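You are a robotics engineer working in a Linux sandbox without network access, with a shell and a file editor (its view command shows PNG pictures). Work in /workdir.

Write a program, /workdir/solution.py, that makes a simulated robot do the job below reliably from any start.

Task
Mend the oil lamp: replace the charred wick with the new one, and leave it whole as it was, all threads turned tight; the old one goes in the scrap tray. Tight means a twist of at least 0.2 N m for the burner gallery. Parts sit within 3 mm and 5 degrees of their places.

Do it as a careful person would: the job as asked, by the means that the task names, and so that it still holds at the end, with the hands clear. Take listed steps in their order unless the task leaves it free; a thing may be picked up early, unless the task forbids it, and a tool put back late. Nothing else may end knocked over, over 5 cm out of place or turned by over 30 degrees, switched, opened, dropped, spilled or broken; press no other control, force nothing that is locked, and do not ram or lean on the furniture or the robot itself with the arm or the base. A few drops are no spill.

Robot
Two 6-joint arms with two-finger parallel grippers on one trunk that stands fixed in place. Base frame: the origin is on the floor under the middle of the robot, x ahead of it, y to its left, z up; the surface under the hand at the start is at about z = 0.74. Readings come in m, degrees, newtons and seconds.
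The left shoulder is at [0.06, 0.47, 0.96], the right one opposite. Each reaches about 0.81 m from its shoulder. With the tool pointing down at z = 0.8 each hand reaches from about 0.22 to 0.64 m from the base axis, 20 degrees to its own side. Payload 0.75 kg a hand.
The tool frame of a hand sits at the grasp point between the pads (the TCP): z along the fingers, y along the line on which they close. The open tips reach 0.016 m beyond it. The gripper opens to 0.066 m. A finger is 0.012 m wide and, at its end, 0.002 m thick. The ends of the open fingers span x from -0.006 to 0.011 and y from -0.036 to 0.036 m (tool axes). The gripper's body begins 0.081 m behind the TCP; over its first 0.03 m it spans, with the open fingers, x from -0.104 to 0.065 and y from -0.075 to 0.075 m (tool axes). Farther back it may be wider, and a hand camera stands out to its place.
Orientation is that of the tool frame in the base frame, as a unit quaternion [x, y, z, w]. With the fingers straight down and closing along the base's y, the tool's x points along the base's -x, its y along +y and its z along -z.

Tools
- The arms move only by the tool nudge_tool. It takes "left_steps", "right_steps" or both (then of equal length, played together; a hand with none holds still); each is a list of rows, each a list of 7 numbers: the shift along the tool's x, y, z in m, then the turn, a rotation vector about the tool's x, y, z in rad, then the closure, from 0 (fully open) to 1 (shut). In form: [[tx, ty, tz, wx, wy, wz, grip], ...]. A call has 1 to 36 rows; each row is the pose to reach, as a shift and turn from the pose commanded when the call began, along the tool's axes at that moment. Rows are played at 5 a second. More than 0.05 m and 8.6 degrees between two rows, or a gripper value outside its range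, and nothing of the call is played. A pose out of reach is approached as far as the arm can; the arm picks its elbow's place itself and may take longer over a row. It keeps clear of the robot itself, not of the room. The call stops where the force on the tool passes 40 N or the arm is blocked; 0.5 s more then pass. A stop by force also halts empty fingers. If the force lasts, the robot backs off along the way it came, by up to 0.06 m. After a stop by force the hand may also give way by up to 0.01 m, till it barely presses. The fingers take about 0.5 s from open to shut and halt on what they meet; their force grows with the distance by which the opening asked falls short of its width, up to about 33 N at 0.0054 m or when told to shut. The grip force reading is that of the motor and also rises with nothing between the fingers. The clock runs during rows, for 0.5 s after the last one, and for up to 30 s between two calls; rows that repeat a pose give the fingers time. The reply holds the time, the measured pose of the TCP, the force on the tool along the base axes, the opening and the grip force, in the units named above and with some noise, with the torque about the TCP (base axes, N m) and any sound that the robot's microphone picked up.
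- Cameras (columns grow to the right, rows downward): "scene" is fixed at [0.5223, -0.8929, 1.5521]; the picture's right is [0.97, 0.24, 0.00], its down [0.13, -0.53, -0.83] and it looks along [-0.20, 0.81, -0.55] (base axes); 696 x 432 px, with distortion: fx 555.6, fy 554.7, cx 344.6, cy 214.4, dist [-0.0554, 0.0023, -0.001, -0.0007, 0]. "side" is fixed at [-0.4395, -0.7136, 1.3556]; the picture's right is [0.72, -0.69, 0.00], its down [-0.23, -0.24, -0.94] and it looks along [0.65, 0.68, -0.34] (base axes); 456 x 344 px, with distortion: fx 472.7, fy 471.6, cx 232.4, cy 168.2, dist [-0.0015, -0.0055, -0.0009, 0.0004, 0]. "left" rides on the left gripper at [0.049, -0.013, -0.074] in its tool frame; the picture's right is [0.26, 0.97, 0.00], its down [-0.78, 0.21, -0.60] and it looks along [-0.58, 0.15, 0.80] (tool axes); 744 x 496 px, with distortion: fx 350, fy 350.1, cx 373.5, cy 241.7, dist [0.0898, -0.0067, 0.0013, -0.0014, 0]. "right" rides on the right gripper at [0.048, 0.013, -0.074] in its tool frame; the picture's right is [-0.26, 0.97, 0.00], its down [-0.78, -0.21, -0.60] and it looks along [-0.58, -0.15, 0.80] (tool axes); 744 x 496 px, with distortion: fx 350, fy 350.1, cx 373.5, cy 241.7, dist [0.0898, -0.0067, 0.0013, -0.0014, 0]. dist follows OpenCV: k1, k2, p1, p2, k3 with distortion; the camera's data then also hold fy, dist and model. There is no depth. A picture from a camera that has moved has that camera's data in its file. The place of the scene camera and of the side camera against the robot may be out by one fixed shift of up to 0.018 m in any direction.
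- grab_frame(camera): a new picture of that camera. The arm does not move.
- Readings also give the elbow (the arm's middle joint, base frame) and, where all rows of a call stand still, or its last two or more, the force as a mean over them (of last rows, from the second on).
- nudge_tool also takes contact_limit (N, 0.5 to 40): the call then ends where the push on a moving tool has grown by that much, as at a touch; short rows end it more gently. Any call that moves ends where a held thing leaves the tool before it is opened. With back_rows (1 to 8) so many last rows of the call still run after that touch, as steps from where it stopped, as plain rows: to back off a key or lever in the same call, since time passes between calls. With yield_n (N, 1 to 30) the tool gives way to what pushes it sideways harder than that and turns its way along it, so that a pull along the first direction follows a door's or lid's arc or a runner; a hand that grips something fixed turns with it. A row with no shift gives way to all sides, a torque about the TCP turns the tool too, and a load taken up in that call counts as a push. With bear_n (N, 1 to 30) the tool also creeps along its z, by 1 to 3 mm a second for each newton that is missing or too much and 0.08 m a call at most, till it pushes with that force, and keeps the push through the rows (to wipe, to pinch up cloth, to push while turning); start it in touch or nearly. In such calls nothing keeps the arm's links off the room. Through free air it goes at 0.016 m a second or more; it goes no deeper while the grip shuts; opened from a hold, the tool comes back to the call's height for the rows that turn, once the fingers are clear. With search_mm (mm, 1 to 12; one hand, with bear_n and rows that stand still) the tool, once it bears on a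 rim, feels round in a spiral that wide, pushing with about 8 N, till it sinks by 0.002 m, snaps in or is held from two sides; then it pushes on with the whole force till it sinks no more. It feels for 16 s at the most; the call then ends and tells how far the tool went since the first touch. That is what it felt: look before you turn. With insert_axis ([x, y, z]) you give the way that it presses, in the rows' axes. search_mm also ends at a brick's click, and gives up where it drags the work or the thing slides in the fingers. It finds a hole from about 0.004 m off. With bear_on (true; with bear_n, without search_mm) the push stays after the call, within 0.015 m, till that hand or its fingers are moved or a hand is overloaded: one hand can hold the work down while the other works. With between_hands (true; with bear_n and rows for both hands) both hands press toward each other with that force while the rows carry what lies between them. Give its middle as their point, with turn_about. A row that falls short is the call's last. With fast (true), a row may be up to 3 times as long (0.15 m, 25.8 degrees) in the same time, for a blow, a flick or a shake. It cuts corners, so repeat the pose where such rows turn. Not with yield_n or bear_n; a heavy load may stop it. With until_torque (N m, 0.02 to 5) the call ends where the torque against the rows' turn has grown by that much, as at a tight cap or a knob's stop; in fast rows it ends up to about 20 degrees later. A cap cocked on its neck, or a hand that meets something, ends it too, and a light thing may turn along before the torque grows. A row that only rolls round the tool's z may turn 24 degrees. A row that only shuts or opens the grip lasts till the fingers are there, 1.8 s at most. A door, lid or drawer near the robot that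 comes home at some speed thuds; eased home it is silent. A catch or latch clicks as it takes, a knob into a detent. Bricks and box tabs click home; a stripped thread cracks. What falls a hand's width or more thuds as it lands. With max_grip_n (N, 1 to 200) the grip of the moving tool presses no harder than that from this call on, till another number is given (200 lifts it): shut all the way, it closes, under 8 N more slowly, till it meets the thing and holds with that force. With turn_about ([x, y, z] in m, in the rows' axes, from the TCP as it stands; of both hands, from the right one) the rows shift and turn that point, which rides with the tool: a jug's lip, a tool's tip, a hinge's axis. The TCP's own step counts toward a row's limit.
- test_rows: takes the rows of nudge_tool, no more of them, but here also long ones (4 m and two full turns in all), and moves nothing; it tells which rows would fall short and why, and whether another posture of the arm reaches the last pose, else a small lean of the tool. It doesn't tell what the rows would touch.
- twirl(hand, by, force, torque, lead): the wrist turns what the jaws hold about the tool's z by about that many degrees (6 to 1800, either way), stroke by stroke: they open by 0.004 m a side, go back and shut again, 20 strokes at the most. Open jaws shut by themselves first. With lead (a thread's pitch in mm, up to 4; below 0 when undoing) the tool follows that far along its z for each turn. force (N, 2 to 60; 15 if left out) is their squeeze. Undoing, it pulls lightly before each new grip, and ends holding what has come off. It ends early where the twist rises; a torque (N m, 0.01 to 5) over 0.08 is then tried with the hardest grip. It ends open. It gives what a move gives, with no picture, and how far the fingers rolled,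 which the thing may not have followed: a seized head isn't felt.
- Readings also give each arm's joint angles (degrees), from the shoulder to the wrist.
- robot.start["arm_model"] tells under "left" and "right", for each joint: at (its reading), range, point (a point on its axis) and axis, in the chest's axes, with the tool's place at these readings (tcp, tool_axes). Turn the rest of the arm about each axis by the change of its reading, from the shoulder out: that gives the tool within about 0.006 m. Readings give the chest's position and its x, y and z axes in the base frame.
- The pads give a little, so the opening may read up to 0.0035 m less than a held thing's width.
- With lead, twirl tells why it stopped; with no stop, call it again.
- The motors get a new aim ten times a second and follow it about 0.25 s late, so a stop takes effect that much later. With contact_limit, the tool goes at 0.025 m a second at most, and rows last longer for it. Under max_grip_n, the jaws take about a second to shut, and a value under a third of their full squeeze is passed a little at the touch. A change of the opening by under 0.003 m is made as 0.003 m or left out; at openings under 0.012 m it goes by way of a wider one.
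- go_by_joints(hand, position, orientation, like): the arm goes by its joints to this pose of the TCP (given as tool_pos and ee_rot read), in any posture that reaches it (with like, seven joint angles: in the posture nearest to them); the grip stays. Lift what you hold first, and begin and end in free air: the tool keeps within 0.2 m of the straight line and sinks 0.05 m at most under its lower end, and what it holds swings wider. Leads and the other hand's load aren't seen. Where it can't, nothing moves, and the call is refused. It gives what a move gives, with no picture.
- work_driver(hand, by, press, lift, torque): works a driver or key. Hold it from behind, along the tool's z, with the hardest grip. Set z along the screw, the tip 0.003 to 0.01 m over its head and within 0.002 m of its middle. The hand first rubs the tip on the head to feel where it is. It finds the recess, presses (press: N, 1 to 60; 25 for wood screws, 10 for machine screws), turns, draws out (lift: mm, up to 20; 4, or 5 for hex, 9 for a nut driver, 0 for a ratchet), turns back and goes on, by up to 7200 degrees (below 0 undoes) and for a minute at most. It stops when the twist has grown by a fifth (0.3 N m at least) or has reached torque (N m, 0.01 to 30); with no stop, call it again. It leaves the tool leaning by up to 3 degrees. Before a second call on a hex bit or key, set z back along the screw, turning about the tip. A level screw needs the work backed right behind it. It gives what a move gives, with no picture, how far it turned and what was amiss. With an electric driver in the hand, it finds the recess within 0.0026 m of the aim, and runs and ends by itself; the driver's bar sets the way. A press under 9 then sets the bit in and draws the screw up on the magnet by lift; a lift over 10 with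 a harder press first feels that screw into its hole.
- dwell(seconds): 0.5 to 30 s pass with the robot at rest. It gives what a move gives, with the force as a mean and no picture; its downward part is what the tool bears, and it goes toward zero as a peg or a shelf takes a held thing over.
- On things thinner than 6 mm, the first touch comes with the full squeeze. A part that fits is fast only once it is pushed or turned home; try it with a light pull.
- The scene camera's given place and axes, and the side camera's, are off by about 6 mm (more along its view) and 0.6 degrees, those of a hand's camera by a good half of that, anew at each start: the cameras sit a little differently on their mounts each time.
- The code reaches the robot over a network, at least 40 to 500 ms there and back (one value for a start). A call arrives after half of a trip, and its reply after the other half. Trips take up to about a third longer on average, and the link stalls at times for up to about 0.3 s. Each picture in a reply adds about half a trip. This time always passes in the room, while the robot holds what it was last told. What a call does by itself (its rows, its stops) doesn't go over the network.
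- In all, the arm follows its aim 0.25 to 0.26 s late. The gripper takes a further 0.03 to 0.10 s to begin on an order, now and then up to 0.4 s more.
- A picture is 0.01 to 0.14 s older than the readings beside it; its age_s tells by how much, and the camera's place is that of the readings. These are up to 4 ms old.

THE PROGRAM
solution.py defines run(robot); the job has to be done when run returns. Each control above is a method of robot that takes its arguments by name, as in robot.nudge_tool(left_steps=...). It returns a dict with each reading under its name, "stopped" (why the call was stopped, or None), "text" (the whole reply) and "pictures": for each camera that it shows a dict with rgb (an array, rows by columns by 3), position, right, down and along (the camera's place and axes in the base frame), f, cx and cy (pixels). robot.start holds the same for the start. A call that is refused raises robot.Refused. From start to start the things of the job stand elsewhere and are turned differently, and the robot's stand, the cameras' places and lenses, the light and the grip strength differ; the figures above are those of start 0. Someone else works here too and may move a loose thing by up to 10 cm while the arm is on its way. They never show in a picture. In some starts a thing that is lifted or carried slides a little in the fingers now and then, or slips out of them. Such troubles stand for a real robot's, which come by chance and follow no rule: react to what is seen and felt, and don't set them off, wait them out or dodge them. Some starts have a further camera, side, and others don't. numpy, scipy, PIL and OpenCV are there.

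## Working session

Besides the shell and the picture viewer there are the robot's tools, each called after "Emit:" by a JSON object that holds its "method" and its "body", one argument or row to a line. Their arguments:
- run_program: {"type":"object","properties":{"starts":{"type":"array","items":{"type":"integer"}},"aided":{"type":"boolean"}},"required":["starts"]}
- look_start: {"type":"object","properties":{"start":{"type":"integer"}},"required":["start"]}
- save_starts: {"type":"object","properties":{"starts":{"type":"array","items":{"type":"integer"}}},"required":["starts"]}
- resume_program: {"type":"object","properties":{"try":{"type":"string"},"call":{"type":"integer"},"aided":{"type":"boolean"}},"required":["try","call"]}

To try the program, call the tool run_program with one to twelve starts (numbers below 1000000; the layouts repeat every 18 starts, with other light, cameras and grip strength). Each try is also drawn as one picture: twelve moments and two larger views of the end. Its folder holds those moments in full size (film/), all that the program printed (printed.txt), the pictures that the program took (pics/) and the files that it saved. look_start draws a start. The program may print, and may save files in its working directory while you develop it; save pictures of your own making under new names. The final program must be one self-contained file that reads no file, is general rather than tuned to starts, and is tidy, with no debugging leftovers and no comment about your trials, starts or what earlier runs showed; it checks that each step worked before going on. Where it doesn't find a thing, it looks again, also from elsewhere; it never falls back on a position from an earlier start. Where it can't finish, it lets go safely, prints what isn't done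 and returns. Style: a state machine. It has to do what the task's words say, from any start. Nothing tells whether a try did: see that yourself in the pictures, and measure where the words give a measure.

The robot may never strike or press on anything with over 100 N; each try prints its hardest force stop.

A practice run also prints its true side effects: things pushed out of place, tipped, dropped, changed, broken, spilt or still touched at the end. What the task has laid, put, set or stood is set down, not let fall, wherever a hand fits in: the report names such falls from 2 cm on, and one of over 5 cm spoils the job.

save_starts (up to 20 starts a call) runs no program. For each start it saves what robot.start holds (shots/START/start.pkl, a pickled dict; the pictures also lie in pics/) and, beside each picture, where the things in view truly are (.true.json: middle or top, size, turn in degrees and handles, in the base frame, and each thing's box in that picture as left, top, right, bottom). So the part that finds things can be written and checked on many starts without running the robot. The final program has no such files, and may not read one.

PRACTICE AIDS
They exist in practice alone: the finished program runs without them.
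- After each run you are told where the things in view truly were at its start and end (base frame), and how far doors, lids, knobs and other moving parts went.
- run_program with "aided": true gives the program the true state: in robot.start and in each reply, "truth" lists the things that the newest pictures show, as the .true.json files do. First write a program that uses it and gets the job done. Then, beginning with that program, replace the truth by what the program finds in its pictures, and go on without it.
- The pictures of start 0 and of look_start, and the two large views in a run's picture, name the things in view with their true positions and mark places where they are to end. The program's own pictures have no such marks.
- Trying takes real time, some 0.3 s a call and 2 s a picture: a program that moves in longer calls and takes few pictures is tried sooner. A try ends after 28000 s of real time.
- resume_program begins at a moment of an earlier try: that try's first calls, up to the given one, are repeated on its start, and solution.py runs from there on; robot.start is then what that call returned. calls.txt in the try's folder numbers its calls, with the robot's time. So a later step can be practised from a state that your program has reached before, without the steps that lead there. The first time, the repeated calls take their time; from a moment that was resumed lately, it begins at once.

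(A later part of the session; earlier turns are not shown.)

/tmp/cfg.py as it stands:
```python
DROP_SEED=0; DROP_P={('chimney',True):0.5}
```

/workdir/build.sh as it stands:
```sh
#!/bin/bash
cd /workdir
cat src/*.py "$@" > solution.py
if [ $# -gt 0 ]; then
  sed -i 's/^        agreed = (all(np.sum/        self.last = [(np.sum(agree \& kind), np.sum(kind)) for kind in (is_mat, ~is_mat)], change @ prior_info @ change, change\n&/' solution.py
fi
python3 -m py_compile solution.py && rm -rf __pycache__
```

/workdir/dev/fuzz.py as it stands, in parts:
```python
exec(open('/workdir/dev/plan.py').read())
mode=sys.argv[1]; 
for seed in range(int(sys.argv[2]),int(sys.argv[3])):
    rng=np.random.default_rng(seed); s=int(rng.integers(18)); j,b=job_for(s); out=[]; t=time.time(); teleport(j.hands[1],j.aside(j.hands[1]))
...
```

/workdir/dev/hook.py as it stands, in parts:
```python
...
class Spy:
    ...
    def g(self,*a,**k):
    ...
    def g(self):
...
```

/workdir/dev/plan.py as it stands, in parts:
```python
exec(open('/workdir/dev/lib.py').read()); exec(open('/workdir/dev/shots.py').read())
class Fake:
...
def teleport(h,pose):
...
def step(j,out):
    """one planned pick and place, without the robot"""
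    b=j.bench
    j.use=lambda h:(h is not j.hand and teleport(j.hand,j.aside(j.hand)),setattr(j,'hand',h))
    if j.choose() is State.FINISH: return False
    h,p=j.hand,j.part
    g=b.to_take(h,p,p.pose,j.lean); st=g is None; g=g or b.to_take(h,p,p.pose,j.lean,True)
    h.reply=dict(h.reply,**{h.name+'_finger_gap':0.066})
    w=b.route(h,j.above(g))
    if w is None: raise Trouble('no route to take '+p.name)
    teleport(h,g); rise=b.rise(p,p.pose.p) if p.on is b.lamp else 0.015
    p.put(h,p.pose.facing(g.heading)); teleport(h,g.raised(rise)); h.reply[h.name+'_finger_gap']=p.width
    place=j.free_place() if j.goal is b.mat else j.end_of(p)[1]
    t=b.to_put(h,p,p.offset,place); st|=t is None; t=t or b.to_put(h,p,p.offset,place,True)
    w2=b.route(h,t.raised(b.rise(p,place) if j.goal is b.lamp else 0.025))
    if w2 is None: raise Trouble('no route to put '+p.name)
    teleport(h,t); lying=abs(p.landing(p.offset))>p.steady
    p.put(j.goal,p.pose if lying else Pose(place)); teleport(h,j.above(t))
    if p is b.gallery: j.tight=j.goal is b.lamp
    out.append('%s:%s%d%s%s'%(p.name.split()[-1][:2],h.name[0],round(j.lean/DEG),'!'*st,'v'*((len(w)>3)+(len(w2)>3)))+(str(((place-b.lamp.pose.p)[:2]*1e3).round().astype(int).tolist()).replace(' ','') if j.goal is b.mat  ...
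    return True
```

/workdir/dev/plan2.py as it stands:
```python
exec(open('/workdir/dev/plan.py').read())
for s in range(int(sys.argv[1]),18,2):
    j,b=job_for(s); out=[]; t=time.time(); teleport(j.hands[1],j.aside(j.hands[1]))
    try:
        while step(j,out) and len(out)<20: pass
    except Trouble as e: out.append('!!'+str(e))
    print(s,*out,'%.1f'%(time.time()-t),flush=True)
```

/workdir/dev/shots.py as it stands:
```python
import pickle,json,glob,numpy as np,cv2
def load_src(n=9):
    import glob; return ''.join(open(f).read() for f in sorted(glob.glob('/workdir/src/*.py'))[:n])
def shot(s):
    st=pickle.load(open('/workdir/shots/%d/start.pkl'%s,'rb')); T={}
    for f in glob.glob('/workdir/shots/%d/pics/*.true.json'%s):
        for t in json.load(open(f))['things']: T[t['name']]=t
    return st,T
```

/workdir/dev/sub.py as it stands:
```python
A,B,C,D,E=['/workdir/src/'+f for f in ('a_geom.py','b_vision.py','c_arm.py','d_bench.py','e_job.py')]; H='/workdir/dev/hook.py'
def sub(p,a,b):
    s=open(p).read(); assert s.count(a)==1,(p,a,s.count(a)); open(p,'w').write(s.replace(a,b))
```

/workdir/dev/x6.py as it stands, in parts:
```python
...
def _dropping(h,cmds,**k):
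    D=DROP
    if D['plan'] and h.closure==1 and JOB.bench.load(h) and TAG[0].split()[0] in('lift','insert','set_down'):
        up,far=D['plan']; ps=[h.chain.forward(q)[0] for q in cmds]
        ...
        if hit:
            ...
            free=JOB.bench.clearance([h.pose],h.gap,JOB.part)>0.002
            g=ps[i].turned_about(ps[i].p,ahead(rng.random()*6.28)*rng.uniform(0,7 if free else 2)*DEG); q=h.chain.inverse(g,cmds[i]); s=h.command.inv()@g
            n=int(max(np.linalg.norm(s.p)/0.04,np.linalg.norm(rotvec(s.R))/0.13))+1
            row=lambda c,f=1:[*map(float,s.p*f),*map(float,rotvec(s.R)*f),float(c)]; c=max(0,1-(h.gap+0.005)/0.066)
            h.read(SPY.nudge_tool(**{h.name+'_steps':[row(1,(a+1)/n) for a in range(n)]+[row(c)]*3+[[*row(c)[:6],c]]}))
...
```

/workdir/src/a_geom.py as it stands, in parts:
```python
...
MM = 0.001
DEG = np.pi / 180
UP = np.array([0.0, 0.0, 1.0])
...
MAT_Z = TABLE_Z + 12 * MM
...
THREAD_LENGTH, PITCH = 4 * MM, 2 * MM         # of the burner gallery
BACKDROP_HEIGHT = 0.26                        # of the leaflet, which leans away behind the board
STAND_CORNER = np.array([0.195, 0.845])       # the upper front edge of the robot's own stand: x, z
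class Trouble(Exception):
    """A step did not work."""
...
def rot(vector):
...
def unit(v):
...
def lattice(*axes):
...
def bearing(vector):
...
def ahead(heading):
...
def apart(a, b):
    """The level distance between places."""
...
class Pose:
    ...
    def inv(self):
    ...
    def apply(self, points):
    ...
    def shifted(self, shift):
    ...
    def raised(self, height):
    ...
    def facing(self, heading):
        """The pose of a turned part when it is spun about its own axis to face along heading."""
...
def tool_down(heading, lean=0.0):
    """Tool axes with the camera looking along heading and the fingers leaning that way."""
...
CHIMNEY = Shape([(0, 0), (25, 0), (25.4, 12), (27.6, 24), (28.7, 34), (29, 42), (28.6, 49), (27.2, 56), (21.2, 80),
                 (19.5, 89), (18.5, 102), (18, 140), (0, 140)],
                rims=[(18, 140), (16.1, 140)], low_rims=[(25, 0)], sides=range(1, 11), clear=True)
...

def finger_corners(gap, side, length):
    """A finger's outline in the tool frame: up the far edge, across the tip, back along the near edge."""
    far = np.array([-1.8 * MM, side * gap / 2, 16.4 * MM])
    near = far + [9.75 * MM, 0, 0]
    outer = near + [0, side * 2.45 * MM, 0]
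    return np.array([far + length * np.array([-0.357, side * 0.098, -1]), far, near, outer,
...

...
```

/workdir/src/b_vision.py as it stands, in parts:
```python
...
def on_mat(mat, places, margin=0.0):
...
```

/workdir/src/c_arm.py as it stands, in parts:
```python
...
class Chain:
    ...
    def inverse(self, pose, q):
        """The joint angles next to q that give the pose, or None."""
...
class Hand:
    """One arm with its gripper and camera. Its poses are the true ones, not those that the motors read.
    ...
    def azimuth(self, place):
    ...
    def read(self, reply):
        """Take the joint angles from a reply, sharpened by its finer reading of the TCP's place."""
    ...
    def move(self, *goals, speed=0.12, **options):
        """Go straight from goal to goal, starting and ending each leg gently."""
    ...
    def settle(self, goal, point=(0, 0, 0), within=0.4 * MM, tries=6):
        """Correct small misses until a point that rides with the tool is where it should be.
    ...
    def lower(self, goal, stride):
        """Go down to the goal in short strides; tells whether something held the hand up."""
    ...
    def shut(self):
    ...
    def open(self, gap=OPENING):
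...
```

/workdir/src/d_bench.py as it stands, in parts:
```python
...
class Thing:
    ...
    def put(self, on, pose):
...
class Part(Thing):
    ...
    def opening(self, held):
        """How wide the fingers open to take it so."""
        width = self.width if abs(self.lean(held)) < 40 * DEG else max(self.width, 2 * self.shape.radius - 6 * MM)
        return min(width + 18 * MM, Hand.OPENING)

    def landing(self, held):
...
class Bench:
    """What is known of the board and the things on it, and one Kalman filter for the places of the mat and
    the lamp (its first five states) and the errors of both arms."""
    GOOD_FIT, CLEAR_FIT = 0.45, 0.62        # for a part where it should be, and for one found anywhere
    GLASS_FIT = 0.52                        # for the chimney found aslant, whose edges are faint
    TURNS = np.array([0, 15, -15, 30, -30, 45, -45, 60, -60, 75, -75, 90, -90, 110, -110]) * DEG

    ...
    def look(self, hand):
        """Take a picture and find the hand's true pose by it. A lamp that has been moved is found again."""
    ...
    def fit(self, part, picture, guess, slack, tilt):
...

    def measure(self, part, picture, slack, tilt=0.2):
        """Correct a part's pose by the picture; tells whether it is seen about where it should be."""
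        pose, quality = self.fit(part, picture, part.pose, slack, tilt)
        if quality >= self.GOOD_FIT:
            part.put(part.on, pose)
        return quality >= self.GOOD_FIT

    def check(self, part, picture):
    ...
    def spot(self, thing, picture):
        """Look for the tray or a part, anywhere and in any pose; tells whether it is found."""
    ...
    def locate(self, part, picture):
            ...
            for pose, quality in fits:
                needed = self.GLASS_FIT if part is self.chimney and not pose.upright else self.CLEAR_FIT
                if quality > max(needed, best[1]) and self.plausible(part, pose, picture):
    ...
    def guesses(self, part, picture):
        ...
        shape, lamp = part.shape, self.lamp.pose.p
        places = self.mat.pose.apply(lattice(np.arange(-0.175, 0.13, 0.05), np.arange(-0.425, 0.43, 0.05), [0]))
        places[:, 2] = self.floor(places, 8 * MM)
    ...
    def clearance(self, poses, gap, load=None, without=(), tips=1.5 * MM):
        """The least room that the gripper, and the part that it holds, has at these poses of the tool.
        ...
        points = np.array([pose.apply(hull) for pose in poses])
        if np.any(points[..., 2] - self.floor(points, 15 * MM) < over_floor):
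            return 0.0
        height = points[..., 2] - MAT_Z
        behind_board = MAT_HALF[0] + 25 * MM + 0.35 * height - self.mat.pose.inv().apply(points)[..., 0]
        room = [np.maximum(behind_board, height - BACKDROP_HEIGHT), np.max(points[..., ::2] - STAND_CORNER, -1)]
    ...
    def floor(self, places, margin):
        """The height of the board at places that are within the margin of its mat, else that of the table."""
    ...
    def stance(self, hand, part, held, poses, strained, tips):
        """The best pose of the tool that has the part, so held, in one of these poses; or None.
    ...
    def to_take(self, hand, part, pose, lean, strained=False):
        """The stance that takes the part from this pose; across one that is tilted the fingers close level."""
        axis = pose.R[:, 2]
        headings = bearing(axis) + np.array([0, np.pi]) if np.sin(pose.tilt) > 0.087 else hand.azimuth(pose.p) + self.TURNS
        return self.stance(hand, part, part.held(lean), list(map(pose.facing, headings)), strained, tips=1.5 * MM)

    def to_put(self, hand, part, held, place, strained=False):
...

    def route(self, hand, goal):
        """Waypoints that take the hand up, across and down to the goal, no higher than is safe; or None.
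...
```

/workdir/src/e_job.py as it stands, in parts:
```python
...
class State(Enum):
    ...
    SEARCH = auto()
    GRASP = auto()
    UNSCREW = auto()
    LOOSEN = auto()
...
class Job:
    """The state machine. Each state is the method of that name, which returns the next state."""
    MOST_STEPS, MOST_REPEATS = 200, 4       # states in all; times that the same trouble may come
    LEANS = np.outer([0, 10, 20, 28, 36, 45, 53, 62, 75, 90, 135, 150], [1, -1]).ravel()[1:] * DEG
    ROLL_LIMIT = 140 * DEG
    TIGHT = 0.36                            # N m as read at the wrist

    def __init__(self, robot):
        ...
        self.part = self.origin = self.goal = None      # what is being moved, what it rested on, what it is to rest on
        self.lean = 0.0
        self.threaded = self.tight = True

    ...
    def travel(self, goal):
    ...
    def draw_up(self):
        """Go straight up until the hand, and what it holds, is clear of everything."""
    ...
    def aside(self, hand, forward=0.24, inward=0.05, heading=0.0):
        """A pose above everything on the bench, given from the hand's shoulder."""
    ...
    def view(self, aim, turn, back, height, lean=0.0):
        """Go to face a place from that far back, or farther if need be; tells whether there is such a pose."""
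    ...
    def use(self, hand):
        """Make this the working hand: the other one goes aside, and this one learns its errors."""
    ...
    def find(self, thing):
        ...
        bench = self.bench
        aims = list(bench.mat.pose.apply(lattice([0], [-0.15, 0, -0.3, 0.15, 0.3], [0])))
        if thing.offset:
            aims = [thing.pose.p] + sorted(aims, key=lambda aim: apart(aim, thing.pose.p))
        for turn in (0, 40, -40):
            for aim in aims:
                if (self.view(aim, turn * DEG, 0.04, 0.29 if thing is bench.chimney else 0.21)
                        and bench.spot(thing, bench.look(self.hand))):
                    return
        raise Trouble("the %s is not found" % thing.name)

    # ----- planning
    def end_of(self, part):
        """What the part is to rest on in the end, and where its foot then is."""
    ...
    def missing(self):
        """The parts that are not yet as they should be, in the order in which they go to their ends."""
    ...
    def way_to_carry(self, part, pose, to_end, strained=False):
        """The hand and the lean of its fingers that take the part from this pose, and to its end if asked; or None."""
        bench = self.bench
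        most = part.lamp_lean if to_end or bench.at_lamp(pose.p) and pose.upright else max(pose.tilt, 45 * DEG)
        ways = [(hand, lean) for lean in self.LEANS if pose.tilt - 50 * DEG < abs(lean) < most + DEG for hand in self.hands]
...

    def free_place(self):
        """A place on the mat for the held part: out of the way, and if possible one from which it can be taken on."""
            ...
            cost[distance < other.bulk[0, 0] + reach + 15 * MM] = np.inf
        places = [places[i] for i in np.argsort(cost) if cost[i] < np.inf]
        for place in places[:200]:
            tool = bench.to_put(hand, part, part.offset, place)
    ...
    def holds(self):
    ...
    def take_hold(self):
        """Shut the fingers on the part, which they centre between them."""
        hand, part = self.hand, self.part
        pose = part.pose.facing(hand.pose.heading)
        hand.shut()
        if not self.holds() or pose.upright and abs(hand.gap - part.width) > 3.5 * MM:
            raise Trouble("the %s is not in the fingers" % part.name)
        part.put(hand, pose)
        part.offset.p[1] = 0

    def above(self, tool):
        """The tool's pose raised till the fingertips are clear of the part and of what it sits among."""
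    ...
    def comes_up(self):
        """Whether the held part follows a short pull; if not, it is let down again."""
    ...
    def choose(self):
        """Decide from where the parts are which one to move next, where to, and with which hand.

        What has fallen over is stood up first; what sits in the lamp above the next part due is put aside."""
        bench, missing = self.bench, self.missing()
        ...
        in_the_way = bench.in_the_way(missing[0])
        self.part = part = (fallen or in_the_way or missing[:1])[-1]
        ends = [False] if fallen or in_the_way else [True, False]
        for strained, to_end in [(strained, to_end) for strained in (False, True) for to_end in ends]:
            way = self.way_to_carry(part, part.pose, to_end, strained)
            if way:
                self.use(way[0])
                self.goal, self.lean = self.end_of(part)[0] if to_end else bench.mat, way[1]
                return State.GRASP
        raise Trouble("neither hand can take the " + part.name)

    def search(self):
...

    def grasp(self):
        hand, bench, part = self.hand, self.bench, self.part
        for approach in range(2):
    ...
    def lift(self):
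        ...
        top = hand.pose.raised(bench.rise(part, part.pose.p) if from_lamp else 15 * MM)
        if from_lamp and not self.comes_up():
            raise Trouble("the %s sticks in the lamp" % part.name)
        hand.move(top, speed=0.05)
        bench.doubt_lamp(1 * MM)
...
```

View /workdir/pics/m.jpg

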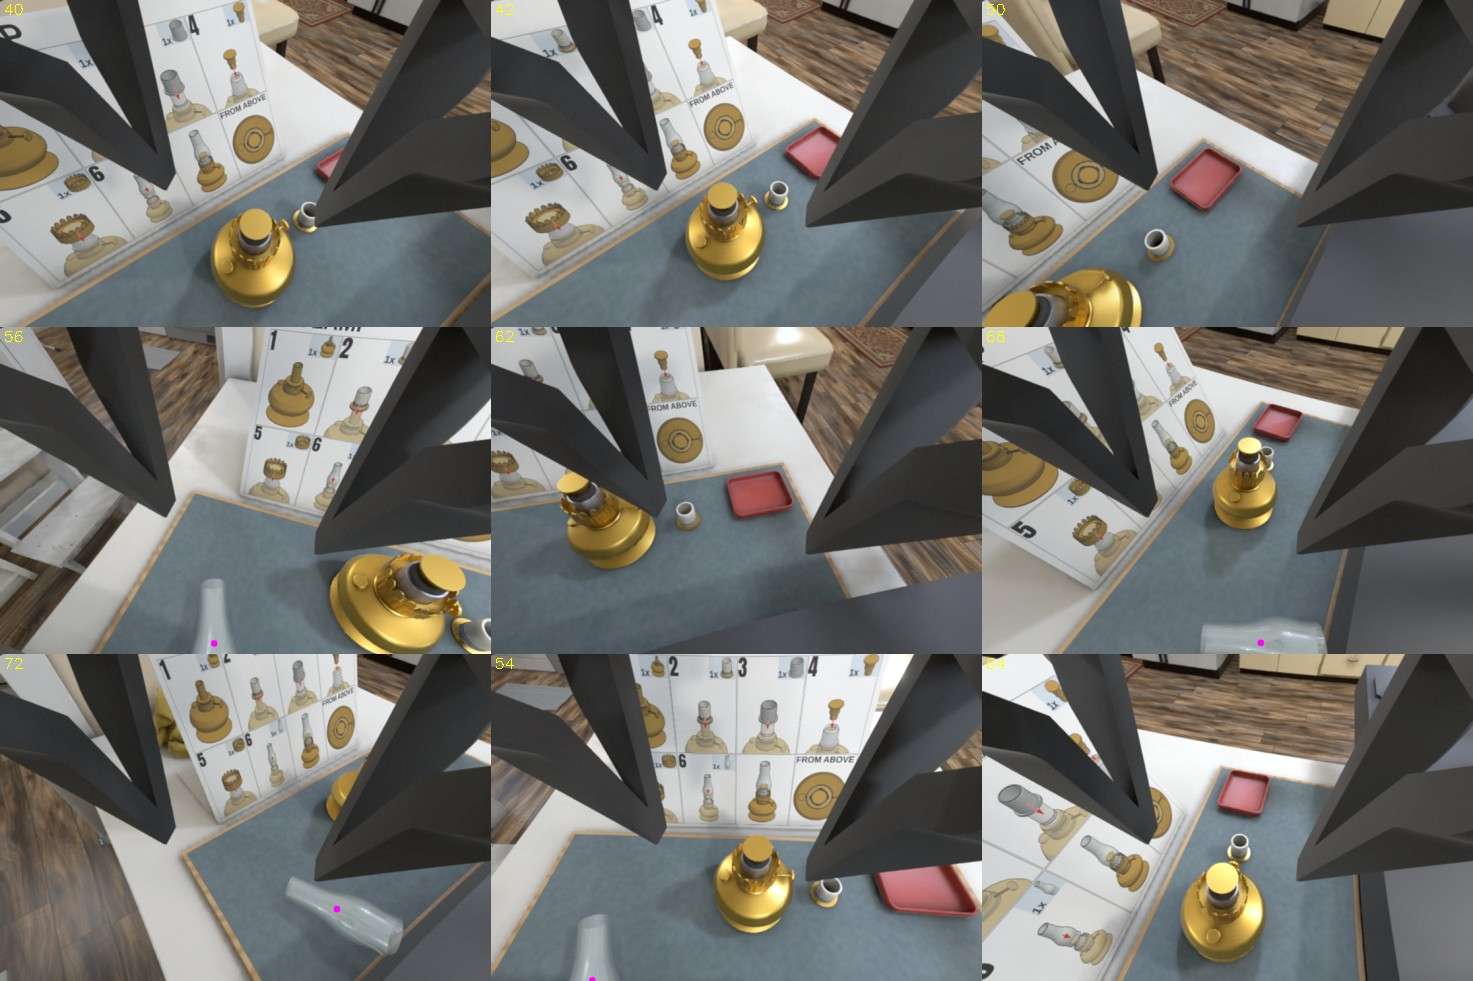

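```bash
cd /workdir; python3 - <<'EOF'
exec(open('/workdir/dev/sub.py').read())
sub(E,'''        aims = list(bench.mat.pose.apply(lattice([0], [-0.15, 0, -0.3, 0.15, 0.3], [0])))
        if thing.offset:
            aims = [thing.pose.p] + sorted(aims, key=lambda aim: apart(aim, thing.pose.p))
        for turn in (0, 40, -40):
            for aim in aims:
                if (self.view(aim, turn * DEG, 0.04, 0.29 if thing is bench.chimney else 0.21)
                        and bench.spot(thing, bench.look(self.hand))):
                    return
        raise Trouble("the %s is not found" % thing.name)
''','''        aims = list(bench.mat.pose.apply(lattice([0.04, -0.11], [-0.07, -0.21, 0.07, 0.21, -0.35, 0.35], [0])))
        if thing.offset:
            aims = [thing.pose.p] + sorted(aims, key=lambda aim: apart(aim, thing.pose.p))
        last, height = (thing.on, thing.offset), 0.29 if thing is bench.chimney else 0.21
        for turn in np.array([0, 40, -40]) * DEG:
            for aim in aims:
                if self.view(aim, turn, 0.3 * height, height) and bench.spot(thing, bench.look(self.hand)):
                    if thing.pose.upright or self.confirm(thing, turn, height):
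                        return
                    thing.on, thing.offset = last
        raise Trouble("the %s is not found" % thing.name)

    def confirm(self, part, turn, height):
        """Whether a part that was seen aslant from this side is seen so from another one, too."""
        for side in np.array([35, -35]) * DEG:
            if self.view(part.middle, turn + side, 0.25 * height, height):
                if self.bench.measure(part, self.bench.look(self.hand), (3, 3, 2), 2, needed=Bench.GLASS_FIT):
                    return True
        return False
''')
sub(D,'''    def measure(self, part, picture, slack, tilt=0.2):
        """Correct a part's pose by the picture; tells whether it is seen about where it should be."""
        pose, quality = self.fit(part, picture, part.pose, slack, tilt)
        if quality >= self.GOOD_FIT:
            part.put(part.on, pose)
        return quality >= self.GOOD_FIT
''','''    def measure(self, part, picture, slack, tilt=0.2, needed=GOOD_FIT):
        """Correct a part's pose by the picture; tells whether it is seen about where it should be."""
        pose, quality = self.fit(part, picture, part.pose, slack, tilt)
        if quality >= needed:
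            part.put(part.on, pose)
        return quality >= needed
''')
sub(D,'''    GOOD_FIT, CLEAR_FIT = 0.45, 0.62        # for a part where it should be, and for one found anywhere
    GLASS_FIT = 0.52                        # for the chimney found aslant, whose edges are faint
''','''    GOOD_FIT = 0.45                         # the share of its edges that shows a part where it should be,
    FAIR_FIT = 0.52                         # one that was just found, or the faint chimney aslant,
    CLEAR_FIT = 0.62                        # and any other that is found anywhere
''')
sub(D,'self.GLASS_FIT if','self.FAIR_FIT if'); sub(E,'Bench.GLASS_FIT','Bench.FAIR_FIT')
sub(D,'np.arange(-0.175, 0.13, 0.05)','np.arange(-0.175, 0.18, 0.05)')
sub(E,'''        if not self.holds() or pose.upright and abs(hand.gap - part.width) > 3.5 * MM:
''','''        widest = part.width if pose.upright else max(part.width, 2 * part.shape.radius)
        if not self.holds() or not part.width - 3.5 * MM < hand.gap < widest + 3.5 * MM:
''')
sub(E,'''        if from_lamp and not self.comes_up():
''','''        if from_lamp and not self.comes_up():
            hand.open(hand.gap + 14 * MM)
''')
sub(E,'''        What has fallen over is stood up first; what sits in the lamp above the next part due is put aside."""''',
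'''        What has fallen over is stood up first; what sits in the lamp above the next part due is put aside,
        and so are its neighbours if they leave the hand no room."""''')
sub(E,'''        self.part = part = (fallen or in_the_way or missing[:1])[-1]
        ends = [False] if fallen or in_the_way else [True, False]
        for strained, to_end in [(strained, to_end) for strained in (False, True) for to_end in ends]:
            way = self.way_to_carry(part, part.pose, to_end, strained)
            if way:
                self.use(way[0])
                self.goal, self.lean = self.end_of(part)[0] if to_end else bench.mat, way[1]
                return State.GRASP
        raise Trouble("neither hand can take the " + part.name)
''','''        self.part = self.due = due = (fallen or in_the_way or missing[:1])[-1]
        ends = [False] if fallen or in_the_way else [True, False]
        moves = [(due, to_end, strained) for strained in (False, True) for to_end in ends]
        for other in sorted(missing, key=lambda other: apart(other.middle, due.middle) - other.shape.height / 2):
            if other is not due and other.on is bench.mat and apart(other.middle, due.middle) < self.ELBOW_ROOM:
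                moves += [(other, False, False), (other, False, True)]
        for part, to_end, strained in moves:
            way = self.way_to_carry(part, part.pose, to_end, strained)
            if way:
                self.use(way[0])
                self.part, self.goal, self.lean = part, self.end_of(part)[0] if to_end else bench.mat, way[1]
                return State.GRASP
        raise Trouble("neither hand can take the " + due.name)
''')
sub(E,'''        places = [places[i] for i in np.argsort(cost) if cost[i] < np.inf]
''','''        if part is not self.due:
            cost[apart(places, self.due.middle) < self.ELBOW_ROOM + 15 * MM] = np.inf
        places = [places[i] for i in np.argsort(cost) if cost[i] < np.inf]
''')
sub(E,'''        self.lean = 0.0
''','''        self.due = None                                 # the part that this move is for
        self.lean = 0.0
''')
sub(E,'''    ROLL_LIMIT = 140 * DEG
''','''    ROLL_LIMIT = 140 * DEG
    ELBOW_ROOM = 150 * MM                   # round a part, within which another one may be in the hand's way
''')
sub(E,'[0, 10, 20, 28, 36, 45, 53, 62, 75, 90, 135, 150]','[0, 10, 20, 28, 36, 45, 53, 62, 75, 90, 104, 118, 135, 150]')
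sub(E,'''else max(pose.tilt, 45 * DEG)''','''else max(pose.tilt + 25 * DEG, 45 * DEG)''')
s=open('/workdir/dev/x6.py').read()
s=s.replace("q=h.chain.inverse(g,cmds[i]); s=h.command.inv()@g","q=h.chain.inverse(g,cmds[i])\n            if q is None: g,q=ps[i],cmds[i]\n            s=h.command.inv()@g")
open('/workdir/dev/x6.py','w').write(s)
EOF
(python3 dev/fuzz.py drop 0 60 > /tmp/fd0.txt 2>&1 &); python3 dev/fuzz.py drop 60 120 > /tmp/fd1.txt 2>&1; sleep 20; cat /tmp/fd0.txt /tmp/fd1.txt > /tmp/fd.txt; wc -l /tmp/fd.txt; grep '!!' /tmp/fd.txt | sed 's/\.00//g; s/  */ /g; s/neither hand can take the/NT/' | cut -c1-170
```

```text
120 /tmp/fd.txt
0 L15 wick tube->[ 2 -112] tilt 98 hd 12 | tu:l0 DROP !!NT wick tube 4
4 L13 chimney->[ 95 34] tilt 97 hd -76 | ch:l0 DROP !!NT chimney 5
10 L13 chimney->[ 51 75] tilt 97 hd -16 | ch:l0 DROP !!NT chimney 5
14 L2 burner gallery->[-175 23] tilt 0 hd -163 | ga:l0 DROP !!NT burner gallery 5
21 L5 flame spreader->[ 101 41] tilt 74 hd -7 | sp:l0 DROP ch:l0 !!NT flame spreader 5
22 L13 wick tube->[-44 96] tilt 98 hd -5 | tu:l0 DROP ch:l0 ga:l0 sp:l20 !!NT wick tube 3
23 L0 wick tube->[-139 157] tilt 98 hd -53 | tu:l0 DROP ga:l0 !!NT wick tube 4
25 L9 burner gallery->[-149 40] tilt 0 hd 69 | ga:l0 DROP sp:l0 tu:l0 wi:l20 wi:l0 tu:l0 sp:l0 !!NT burner gallery 4
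26 L15 charred wick->[ 96 63] tilt 99 hd -163 | wi:l28 DROP ch:l0 !!NT charred wick 4
29 L16 chimney->[ 52 -77] tilt 97 hd 17 | ch:l0 DROP wi:l10 !!NT chimney 2
31 L9 chimney->[-58 95] tilt 97 hd 14 | ch:l0 DROP !!NT chimney 5
33 L15 charred wick->[ 60 -79] tilt 99 hd -174 | wi:l28 DROP wi:l0 !!NT charred wick 4
42 L1 flame spreader->[ 56 -96] tilt 74 hd -9 | sp:l0 DROP !!NT flame spreader 4
43 L9 wick tube->[-21 117] tilt 98 hd -20 | tu:l0 DROP ch:l0 ga:l0 sp:l0 !!NT wick tube 5
47 L1 flame spreader->[-116 -4] tilt 74 hd -245 | sp:l0 DROP !!NT flame spreader 4
50 L14 flame spreader->[-93 116] tilt 74 hd -39 | sp:l0 DROP ga:l0 ch:l0 !!NT flame spreader 6
52 L17 wick tube->[-6 91] tilt 98 hd -12 | tu:l0 DROP ch:l0 ga:l0 sp:l0 !!NT wick tube 5
55 L17 burner gallery->[ 87 43] tilt 180 hd -89 | ga:l0 DROP ch:l0 !!NT burner gallery 6
57 L1 wick tube->[ 80 33] tilt 180 hd 56 | tu:l0 DROP ch:l0 !!NT wick tube 5
58 L9 wick tube->[-101 -20] tilt 98 hd 51 | tu:l0 DROP wi:l0 !!NT wick tube 3
65 L3 chimney->[ 31 78] tilt 97 hd -181 | ch:l0 DROP !!NT chimney 1
66 L16 chimney->[-64 59] tilt 97 hd 37 | ch:l0 DROP !!NT chimney 8
89 L15 new wick->[-89 -31] tilt 99 hd -270 | wi:l0 DROP tu:l0 !!NT new wick 4
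90 L11 wick tube->[ 86 17] tilt 0 hd -121 | tu:l0 DROP wi:l20 wi:l0 ch:l0 !!NT wick tube 5
100 L13 burner gallery->[-116 -25] tilt 180 hd -8 | ga:l0 DROP !!NT burner gallery 5
101 L5 chimney->[ 58 -70] tilt 97 hd 11 | ch:l0 DROP !!NT chimney 5
109 L9 new wick->[-86 25] tilt 99 hd 70 | wi:l0 DROP tu:l0 !!NT new wick 4
117 L2 burner gallery->[ 93 45] tilt 0 hd -251 | ga:l0 DROP ch:l0 !!NT burner gallery 6
119 L7 chimney->[-12 109] tilt 97 hd -8 | ch:l0 DROP !!NT chimney 6
```

```bash
cd /workdir; python3 - <<'EOF'
exec(open('/workdir/dev/sub.py').read())
sub(D,'''        if np.any(points[..., 2] - self.floor(points, 15 * MM) < over_floor):
            return 0.0
        height = points[..., 2] - MAT_Z
''','''        return 0.0 if np.any(points[..., 2] - self.floor(points, 15 * MM) < over_floor) else self.room(points, without)

    def room(self, points, without):
        """How near these points come to the leaflet, the robot's stand, and the things that no hand holds."""
        height = points[..., 2] - MAT_Z
''')
sub(D,'''    def route(self, hand, goal):''','''    def to_push(self, hand, part, step):
        """The pose from which the shut fingers push the part along the mat by this step, or None.

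        The chimney is pushed only along its axis, lest it roll away."""
        hull, way = part.pose.apply(part.hull), unit(step)
        rooms = [self.room(hull + share * step, [part]) for share in (0, 0.25, 0.5, 1)]
        if (min(rooms) < min(rooms[0], 0) - MM or not on_mat(self.mat.pose, part.middle + np.outer([0, 1], step)).all()
                or part is self.chimney and abs(way @ part.pose.R[:, 2]) < 0.9):
            return None
        behind = np.r_[(part.middle - way * np.max((part.middle - hull) @ way))[:2], MAT_Z + 6 * MM]
        for lean, turn in lattice(np.array([0, 20, 36]) * DEG, self.TURNS):
            axes = tool_down(hand.azimuth(behind) + turn, lean)
            starts = (Pose(behind - way * back * MM - axes @ FINGERTIP, axes) for back in (10, 18, 26))
            start = next((pose for pose in starts if self.clearance([pose], 0) > 4 * MM), None)
            stroke = start and [start.raised(40 * MM), start, start.shifted(step / 2), start.shifted(step)]
            if stroke and self.clearance(stroke, 0, without=[part]) > 4 * MM and all(map(hand.reaches, stroke)):
                return start
        return None

    def route(self, hand, goal):''')
sub(A,'''def finger_corners(gap, side, length):
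    """A finger's outline in the tool frame: up the far edge, across the tip, back along the near edge."""
    far = np.array([-1.8 * MM, side * gap / 2, 16.4 * MM])
    near = far + [9.75 * MM, 0, 0]
''','''def finger_corners(gap, side, length):
    """A finger's outline in the tool frame: up the far edge, across the tip, back along the near edge."""
    far, near = (FINGERTIP + [x * MM, side * gap / 2, 0] for x in (-4.87, 4.87))
''')
sub(A,'''BACKDROP_HEIGHT =''','''FINGERTIP = np.array([3.07, 0, 16.4]) * MM    # the middle of the shut fingers' end in the tool frame
BACKDROP_HEIGHT =''')
sub(E,'''        raise Trouble("neither hand can take the " + due.name)
''','''        return State.PUSH
''')
sub(E,'''    GRASP = auto()
''','''    PUSH = auto()
    GRASP = auto()
''')
sub(E,'''    def grasp(self):
''','''    def push(self):
        """Push a part that no hand can take along the mat, to where one can."""
        self.pushes += 1
        hand, start, step = self.way_to_push(self.part)
        self.use(hand)
        self.travel(self.above(start))
        self.bench.look(hand)
        hand.shut()
        hand.settle(self.above(start), within=0.8 * MM)
        if not hand.lower(start, 15 * MM):
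            hand.move(start.shifted(step), speed=0.025, learn=False)
        self.draw_up()
        hand.open()
        return State.SEARCH

    def grasp(self):
''')
sub(E,'''    def free_place(self):''','''    def way_to_push(self, part):
        """The hand, its pose and its stroke that push the part to where it can be taken."""
        steps = [length * ahead(heading) for length in (0.05, 0.075, 0.1) for heading in np.arange(0, 360, 20) * DEG]
        if part.on is self.bench.mat and self.pushes <= self.MOST_PUSHES:
            for hand in sorted(self.hands, key=lambda hand: hand is not self.hand):
                for step in steps:
                    start = self.bench.to_push(hand, part, step)
                    if start and self.way_to_carry(part, part.pose.shifted(0.8 * step), False):
                        return hand, start, step
        raise Trouble("neither hand can take the " + part.name)

    def free_place(self):''')
sub(E,'''    MOST_STEPS, MOST_REPEATS = 200, 4       # states in all; times that the same trouble may come
''','''    MOST_STEPS, MOST_REPEATS = 200, 4       # states in all; times that the same trouble may come
    MOST_PUSHES = 6
''')
sub(E,'''        self.lean = 0.0
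''','''        self.lean, self.pushes = 0.0, 0
''')
sub('/workdir/dev/plan.py','''    if j.choose() is State.FINISH: return False
''','''    st=j.choose()
    if st is State.FINISH: return False
    if st is State.PUSH:
        j.pushes+=1; h,start,stp=j.way_to_push(j.part); j.use(h); h.reply=dict(h.reply,**{h.name+'_finger_gap':0.066})
        if b.route(h,j.above(start)) is None: raise Trouble('no route to push')
        teleport(h,j.above(start)); j.part.put(b.mat,j.part.pose.shifted(0.8*stp)); out.append('PUSH%s%d'%(h.name[0],np.linalg.norm(stp)*1e3)); return True
''')
s=open('/workdir/dev/fuzz.py').read().replace("for seed in range(int(sys.argv[2]),int(sys.argv[3])):","for seed in eval(sys.argv[2]):")
open('/workdir/dev/fuzz.py','w').write(s)
EOF
L=$(grep '!!' /tmp/fd.txt | cut -d' ' -f1 | tr '\n' ','); (python3 dev/fuzz.py drop "[$L][::2]" > /tmp/g0.txt 2>&1 &); python3 dev/fuzz.py drop "[$L][1::2]" > /tmp/g1.txt 2>&1; sleep 25; cat /tmp/g0.txt /tmp/g1.txt | sed 's/\.00//g; s/  */ /g; s/neither hand can take the/NT/; s/|.*DROP/|/' | cut -c1-130
```

```text
0 L15 wick tube->[ 2 -112] tilt 98 hd 12 | PUSHl50 tu:l118 tu:l62 tu:l0 sp:l0 ga:l0 ch:l0 9
10 L13 chimney->[ 51 75] tilt 97 hd -16 | !!NT chimney 6
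21 L5 flame spreader->[ 101 41] tilt 74 hd -7 | ch:l0 !!NT flame spreader 8
23 L0 wick tube->[-139 157] tilt 98 hd -53 | ga:l0 PUSHl100 tu:l53 tu:l0 sp:l0 ga:l0 ch:l0 9
26 L15 charred wick->[ 96 63] tilt 99 hd -163 | ch:l0 !!NT charred wick 7
31 L9 chimney->[-58 95] tilt 97 hd 14 | !!NT chimney 6
42 L1 flame spreader->[ 56 -96] tilt 74 hd -9 | PUSHl50 sp:l75 sp:l-28v sp:l0 ga:l0 ch:l0 16
47 L1 flame spreader->[-116 -4] tilt 74 hd -245 | !!NT flame spreader 9
52 L17 wick tube->[-6 91] tilt 98 hd -12 | ch:l0 ga:l0 sp:l0 PUSHl50 tu:l90 tu:l62 tu:l0 sp:l0 ga:l0 ch:l0 9
57 L1 wick tube->[ 80 33] tilt 180 hd 56 | ch:l0 !!NT wick tube 7
65 L3 chimney->[ 31 78] tilt 97 hd -181 | !!NT chimney 1
89 L15 new wick->[-89 -31] tilt 99 hd -270 | tu:l0 PUSHl50 wi:l-118v wi:l-75 wi:l10v tu:l0 sp:l0 ga:l0 ch:l0 21
100 L13 burner gallery->[-116 -25] tilt 180 hd -8 | PUSHl50 ga:r-135 ga:r75v ga:l0 ch:l0 17
109 L9 new wick->[-86 25] tilt 99 hd 70 | tu:l0 !!NT new wick 8
119 L7 chimney->[-12 109] tilt 97 hd -8 | !!NT chimney 7
4 L13 chimney->[ 95 34] tilt 97 hd -76 | !!NT chimney 7
14 L2 burner gallery->[-175 23] tilt 0 hd -163 | !!NT burner gallery 10
22 L13 wick tube->[-44 96] tilt 98 hd -5 | ch:l0 ga:l0 sp:l20 PUSHl50 tu:l90 tu:l62v wi:l28 wi:l0 tu:l0 sp:l10 ga:l0 ch:l0 17
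25 L9 burner gallery->[-149 40] tilt 0 hd 69 | sp:l0 tu:l0 wi:l20 wi:l0 tu:l0 sp:l0 !!NT burner gallery 9
29 L16 chimney->[ 52 -77] tilt 97 hd 17 | wi:l10 !!NT chimney 3
33 L15 charred wick->[ 60 -79] tilt 99 hd -174 | wi:l0 PUSHr75 wi:r-53 wi:r-10 wi:l0 tu:l0 sp:l0 ga:l0 ch:l0 11
43 L9 wick tube->[-21 117] tilt 98 hd -20 | ch:l0 ga:l0 sp:l0 PUSHl50 tu:l90 tu:l62 tu:l0 sp:l0 ga:l0 ch:l0 8
50 L14 flame spreader->[-93 116] tilt 74 hd -39 | ga:l0 ch:l0 PUSHl50 sp:l62 sp:l45 sp:l0 ga:l28 ga:l0 ch:l0 10
55 L17 burner gallery->[ 87 43] tilt 180 hd -89 | ch:l0 !!NT burner gallery 8
58 L9 wick tube->[-101 -20] tilt 98 hd 51 | wi:l0 PUSHl50 tu:l-104 tu:l75vv wi:l20 wi:l0 tu:l10 sp:l0 ga:l0 ch:l0 26
66 L16 chimney->[-64 59] tilt 97 hd 37 | PUSHl50 ch:l-53v ch:l0 16
90 L11 wick tube->[ 86 17] tilt 0 hd -121 | wi:l20 wi:l0 ch:l0 !!NT wick tube 8
101 L5 chimney->[ 58 -70] tilt 97 hd 11 | !!NT chimney 6
117 L2 burner gallery->[ 93 45] tilt 0 hd -251 | ch:l0 !!NT burner gallery 8
```

```bash
cd /workdir; python3 - <<'EOF'
exec(open('/workdir/dev/sub.py').read())
sub(D,'''        """How wide the fingers open to take it so."""
        width = self.width if abs(self.lean(held)) < 40 * DEG else max(self.width, 2 * self.shape.radius - 6 * MM)
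        return min(width + 18 * MM, Hand.OPENING)
''','''        """How wide the fingers open to take it so. From the side they have to pass its flange."""
        if abs(self.lean(held)) < 40 * DEG:
            return min(self.width + 18 * MM, Hand.OPENING)
        return min(self.width + 12 * MM if self.shape is CHIMNEY else 2 * self.shape.radius + 10 * MM, Hand.OPENING)
''')
sub(D,'''        """The pose from which the shut fingers push the part along the mat by this step, or None.

        The chimney is pushed only along its axis, lest it roll away."""''','''        """The pose from which the shut fingers push the part along the mat by this step, or None."""''')
sub(D,'''        if (min(rooms) < min(rooms[0], 0) - MM or not on_mat(self.mat.pose, part.middle + np.outer([0, 1], step)).all()
                or part is self.chimney and abs(way @ part.pose.R[:, 2]) < 0.9):
            return None
        behind = np.r_[(part.middle - way * np.max((part.middle - hull) @ way))[:2], MAT_Z + 6 * MM]
''','''        if (min(rooms) < min(rooms[0], 0) - MM or not on_mat(self.mat.pose, part.middle + np.outer([0, 1], step)).all()
                or part is self.chimney and part.pose.upright):
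            return None
        along = abs(way @ part.pose.R[:, 2])
        reach = min(part.shape.height / 2 / (along + 1e-3), part.shape.radius / np.sqrt(1.001 - along ** 2))
        behind = np.r_[(part.middle - way * reach)[:2], MAT_Z + 6 * MM]
''')
EOF
L=$(cat /tmp/g0.txt /tmp/g1.txt | grep '!!' | cut -d' ' -f1 | tr '\n' ','); (python3 dev/fuzz.py drop "[$L][::2]" > /tmp/h0.txt 2>&1 &); python3 dev/fuzz.py drop "[$L][1::2]" > /tmp/h1.txt 2>&1; sleep 25; cat /tmp/h0.txt /tmp/h1.txt | sed 's/\.00//g; s/  */ /g; s/neither hand can take the/NT/; s/|.*DROP/|/' | cut -c1-130
```

```text
10 L13 chimney->[ 51 75] tilt 97 hd -16 | !!NT chimney 8
26 L15 charred wick->[ 96 63] tilt 99 hd -163 | ch:l0 !!NT charred wick 6
47 L1 flame spreader->[-116 -4] tilt 74 hd -245 | !!NT flame spreader 9
65 L3 chimney->[ 31 78] tilt 97 hd -181 | !!NT chimney 3
119 L7 chimney->[-12 109] tilt 97 hd -8 | PUSHl50 ch:l104 ch:l62 ch:l0 7
14 L2 burner gallery->[-175 23] tilt 0 hd -163 | !!NT burner gallery 10
29 L16 chimney->[ 52 -77] tilt 97 hd 17 | wi:l10 !!NT chimney 3
90 L11 wick tube->[ 86 17] tilt 0 hd -121 | wi:l20 wi:l0 ch:l0 !!NT wick tube 7
117 L2 burner gallery->[ 93 45] tilt 0 hd -251 | ch:l0 !!NT burner gallery 8
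21 L5 flame spreader->[ 101 41] tilt 74 hd -7 | ch:l0 !!NT flame spreader 7
31 L9 chimney->[-58 95] tilt 97 hd 14 | !!NT chimney 8
57 L1 wick tube->[ 80 33] tilt 180 hd 56 | ch:l0 !!NT wick tube 7
109 L9 new wick->[-86 25] tilt 99 hd 70 | tu:l0 !!NT new wick 7
4 L13 chimney->[ 95 34] tilt 97 hd -76 | !!NT chimney 7
25 L9 burner gallery->[-149 40] tilt 0 hd 69 | sp:l0 tu:l0 wi:l20 wi:l0 tu:l0 sp:l0 !!NT burner gallery 9
55 L17 burner gallery->[ 87 43] tilt 180 hd -89 | ch:l0 !!NT burner gallery 7
101 L5 chimney->[ 58 -70] tilt 97 hd 11 | !!NT chimney 7
```

```bash
cd /workdir; python3 - <<'EOF'
exec(open('/workdir/dev/sub.py').read())
sub(D,'''        """The stance that takes the part from this pose; across one that is tilted the fingers close level."""
        axis = pose.R[:, 2]
        headings = bearing(axis) + np.array([0, np.pi]) if np.sin(pose.tilt) > 0.087 else hand.azimuth(pose.p) + self.TURNS
        return self.stance(hand, part, part.held(lean), list(map(pose.facing, headings)), strained, tips=1.5 * MM)
''','''        """The stance that takes the part from this pose. Across a tilted one the fingers close level, unless strained."""
        if np.sin(pose.tilt) < np.sin(5 * DEG):
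            poses = [pose.facing(hand.azimuth(pose.p) + turn) for turn in self.TURNS]
        else:
            poses = [pose.facing(bearing(pose.R[:, 2]) + turn) @ Pose(R=rot(UP * spin * DEG))
                     for turn in (0, np.pi) for spin in ((0, 15, -15, 25, -25) if strained else (0,))]
        return self.stance(hand, part, part.held(lean), poses, strained, tips=1.5 * MM)
''')
sub(E,'''        """Shut the fingers on the part, which they centre between them."""
        hand, part = self.hand, self.part
        pose = part.pose.facing(hand.pose.heading)
        hand.shut()
        widest = part.width if pose.upright else max(part.width, 2 * part.shape.radius)
        if not self.holds() or not part.width - 3.5 * MM < hand.gap < widest + 3.5 * MM:
            raise Trouble("the %s is not in the fingers" % part.name)
        part.put(hand, pose)
        part.offset.p[1] = 0
''','''        """Shut the fingers on the part, which they centre and square up between them."""
        hand, part = self.hand, self.part
        pose = part.pose
        hand.shut()
        widest = part.width if pose.upright else max(part.width, 2 * part.shape.radius)
        if not self.holds() or not part.width - 3.5 * MM < hand.gap < widest + 3.5 * MM:
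            raise Trouble("the %s is not in the fingers" % part.name)
        held = hand.pose.inv() @ (Pose(pose.p) if pose.upright else pose)
        part.on, part.offset = hand, Pose(held.p * [1, 0, 1], rot([0, np.arctan2(held.R[0, 2], held.R[2, 2]), 0]))
''')
sub(E,'''self.way_to_carry(part, part.pose.shifted(0.8 * step), False)''','''self.way_to_carry(part, part.pose.shifted(0.8 * step), False, strained=True)''')
sub('/workdir/dev/plan.py','''p.put(h,p.pose.facing(g.heading));''','''p.on,p.offset=h,p.held(j.lean);''')
exec(open('/workdir/dev/lib.py').read())
b=Bench([])
for l in (0,20,-28,75,135):
    h=b.tube.held(l*DEG); print(l,abs(rot([0, np.arctan2(h.R[0, 2], h.R[2, 2]), 0])-h.R).max())
EOF
L=$(cat /tmp/h0.txt /tmp/h1.txt | grep '!!' | cut -d' ' -f1 | tr '\n' ','); (python3 dev/fuzz.py drop "[$L][::2]" > /tmp/i0.txt 2>&1 &); python3 dev/fuzz.py drop "[$L][1::2]" > /tmp/i1.txt 2>&1; sleep 25; cat /tmp/i0.txt /tmp/i1.txt | sed 's/\.00//g; s/  */ /g; s/neither hand can take the/NT/; s/|.*DROP/|/' | cut -c1-130
```

```text
0 1.2246467991473532e-16
20 1.6653345369377348e-16
-28 1.1102230246251565e-16
75 1.1102230246251565e-16
135 0.0
10 L13 chimney->[ 51 75] tilt 97 hd -16 | !!NT chimney 7
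47 L1 flame spreader->[-116 -4] tilt 74 hd -245 | PUSHl100 sp:l-90! sp:l-36 sp:l0 ga:l0 ch:l0 9
14 L2 burner gallery->[-175 23] tilt 0 hd -163 | !!NT burner gallery 9
90 L11 wick tube->[ 86 17] tilt 0 hd -121 | wi:l20 wi:l0 ch:l0 !!NT wick tube 7
21 L5 flame spreader->[ 101 41] tilt 74 hd -7 | ch:l0 !!NT flame spreader 7
57 L1 wick tube->[ 80 33] tilt 180 hd 56 | ch:l0 !!NT wick tube 7
4 L13 chimney->[ 95 34] tilt 97 hd -76 | !!NT chimney 6
55 L17 burner gallery->[ 87 43] tilt 180 hd -89 | ch:l0 !!NT burner gallery 7
26 L15 charred wick->[ 96 63] tilt 99 hd -163 | ch:l0 !!NT charred wick 7
65 L3 chimney->[ 31 78] tilt 97 hd -181 | !!NT chimney 3
29 L16 chimney->[ 52 -77] tilt 97 hd 17 | wi:l10 !!NT chimney 3
117 L2 burner gallery->[ 93 45] tilt 0 hd -251 | ch:l0 !!NT burner gallery 8
31 L9 chimney->[-58 95] tilt 97 hd 14 | ch:l-53!v ch:l0 12
109 L9 new wick->[-86 25] tilt 99 hd 70 | tu:l0 !!NT new wick 7
25 L9 burner gallery->[-149 40] tilt 0 hd 69 | sp:l0 tu:l0 wi:l20 wi:l0 tu:l0 sp:l0 !!NT burner gallery 8
101 L5 chimney->[ 58 -70] tilt 97 hd 11 | !!NT chimney 7
```

```bash
cd /workdir; (python3 dev/plan2.py 0 > /tmp/p0.txt 2>&1 &) ; python3 dev/plan2.py 1 > /tmp/p1.txt 2>&1; sleep 8; cat /tmp/p0.txt /tmp/p1.txt | sed 's/\[[^]]*\]//g' | cut -d' ' -f2-11 | sort | uniq -c; echo "DROP_SEED=1; DROP_P={('chimney',True):0.4,('flame spreader',True):0.35,('flame spreader',False):0.4,('charred wick',True):0.5,('new wick',False):0.4,('burner gallery',True):0.15}" > /tmp/cfg.py; ./build.sh dev/hook.py /tmp/cfg.py dev/x6.py; rm -rf old/src_v5; cp -r src old/src_v5
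```

```text
      3 ch:l0 ga:l0 sp:l0 tu:l0 wi:l20 wi:l0 tu:l0 sp:l0 ga:l0 ch:l0
     11 ch:l0 ga:l0 sp:l0 tu:l0 wi:l28 wi:l0 tu:l0 sp:l0 ga:l0 ch:l0
      1 ch:l0 ga:l0 sp:l0 tu:l0 wi:l28 wi:l10 tu:l0 sp:l0 ga:l0 ch:l0
      1 ch:l0 ga:l0 sp:l0 tu:l0 wi:l36 wi:l10 tu:l0 sp:l0 ga:l0 ch:l0
      1 ch:l20 ga:l0 sp:l0 tu:l0 wi:r20 wi:r20 tu:l0 sp:l0 ga:l0 ch:l20
```

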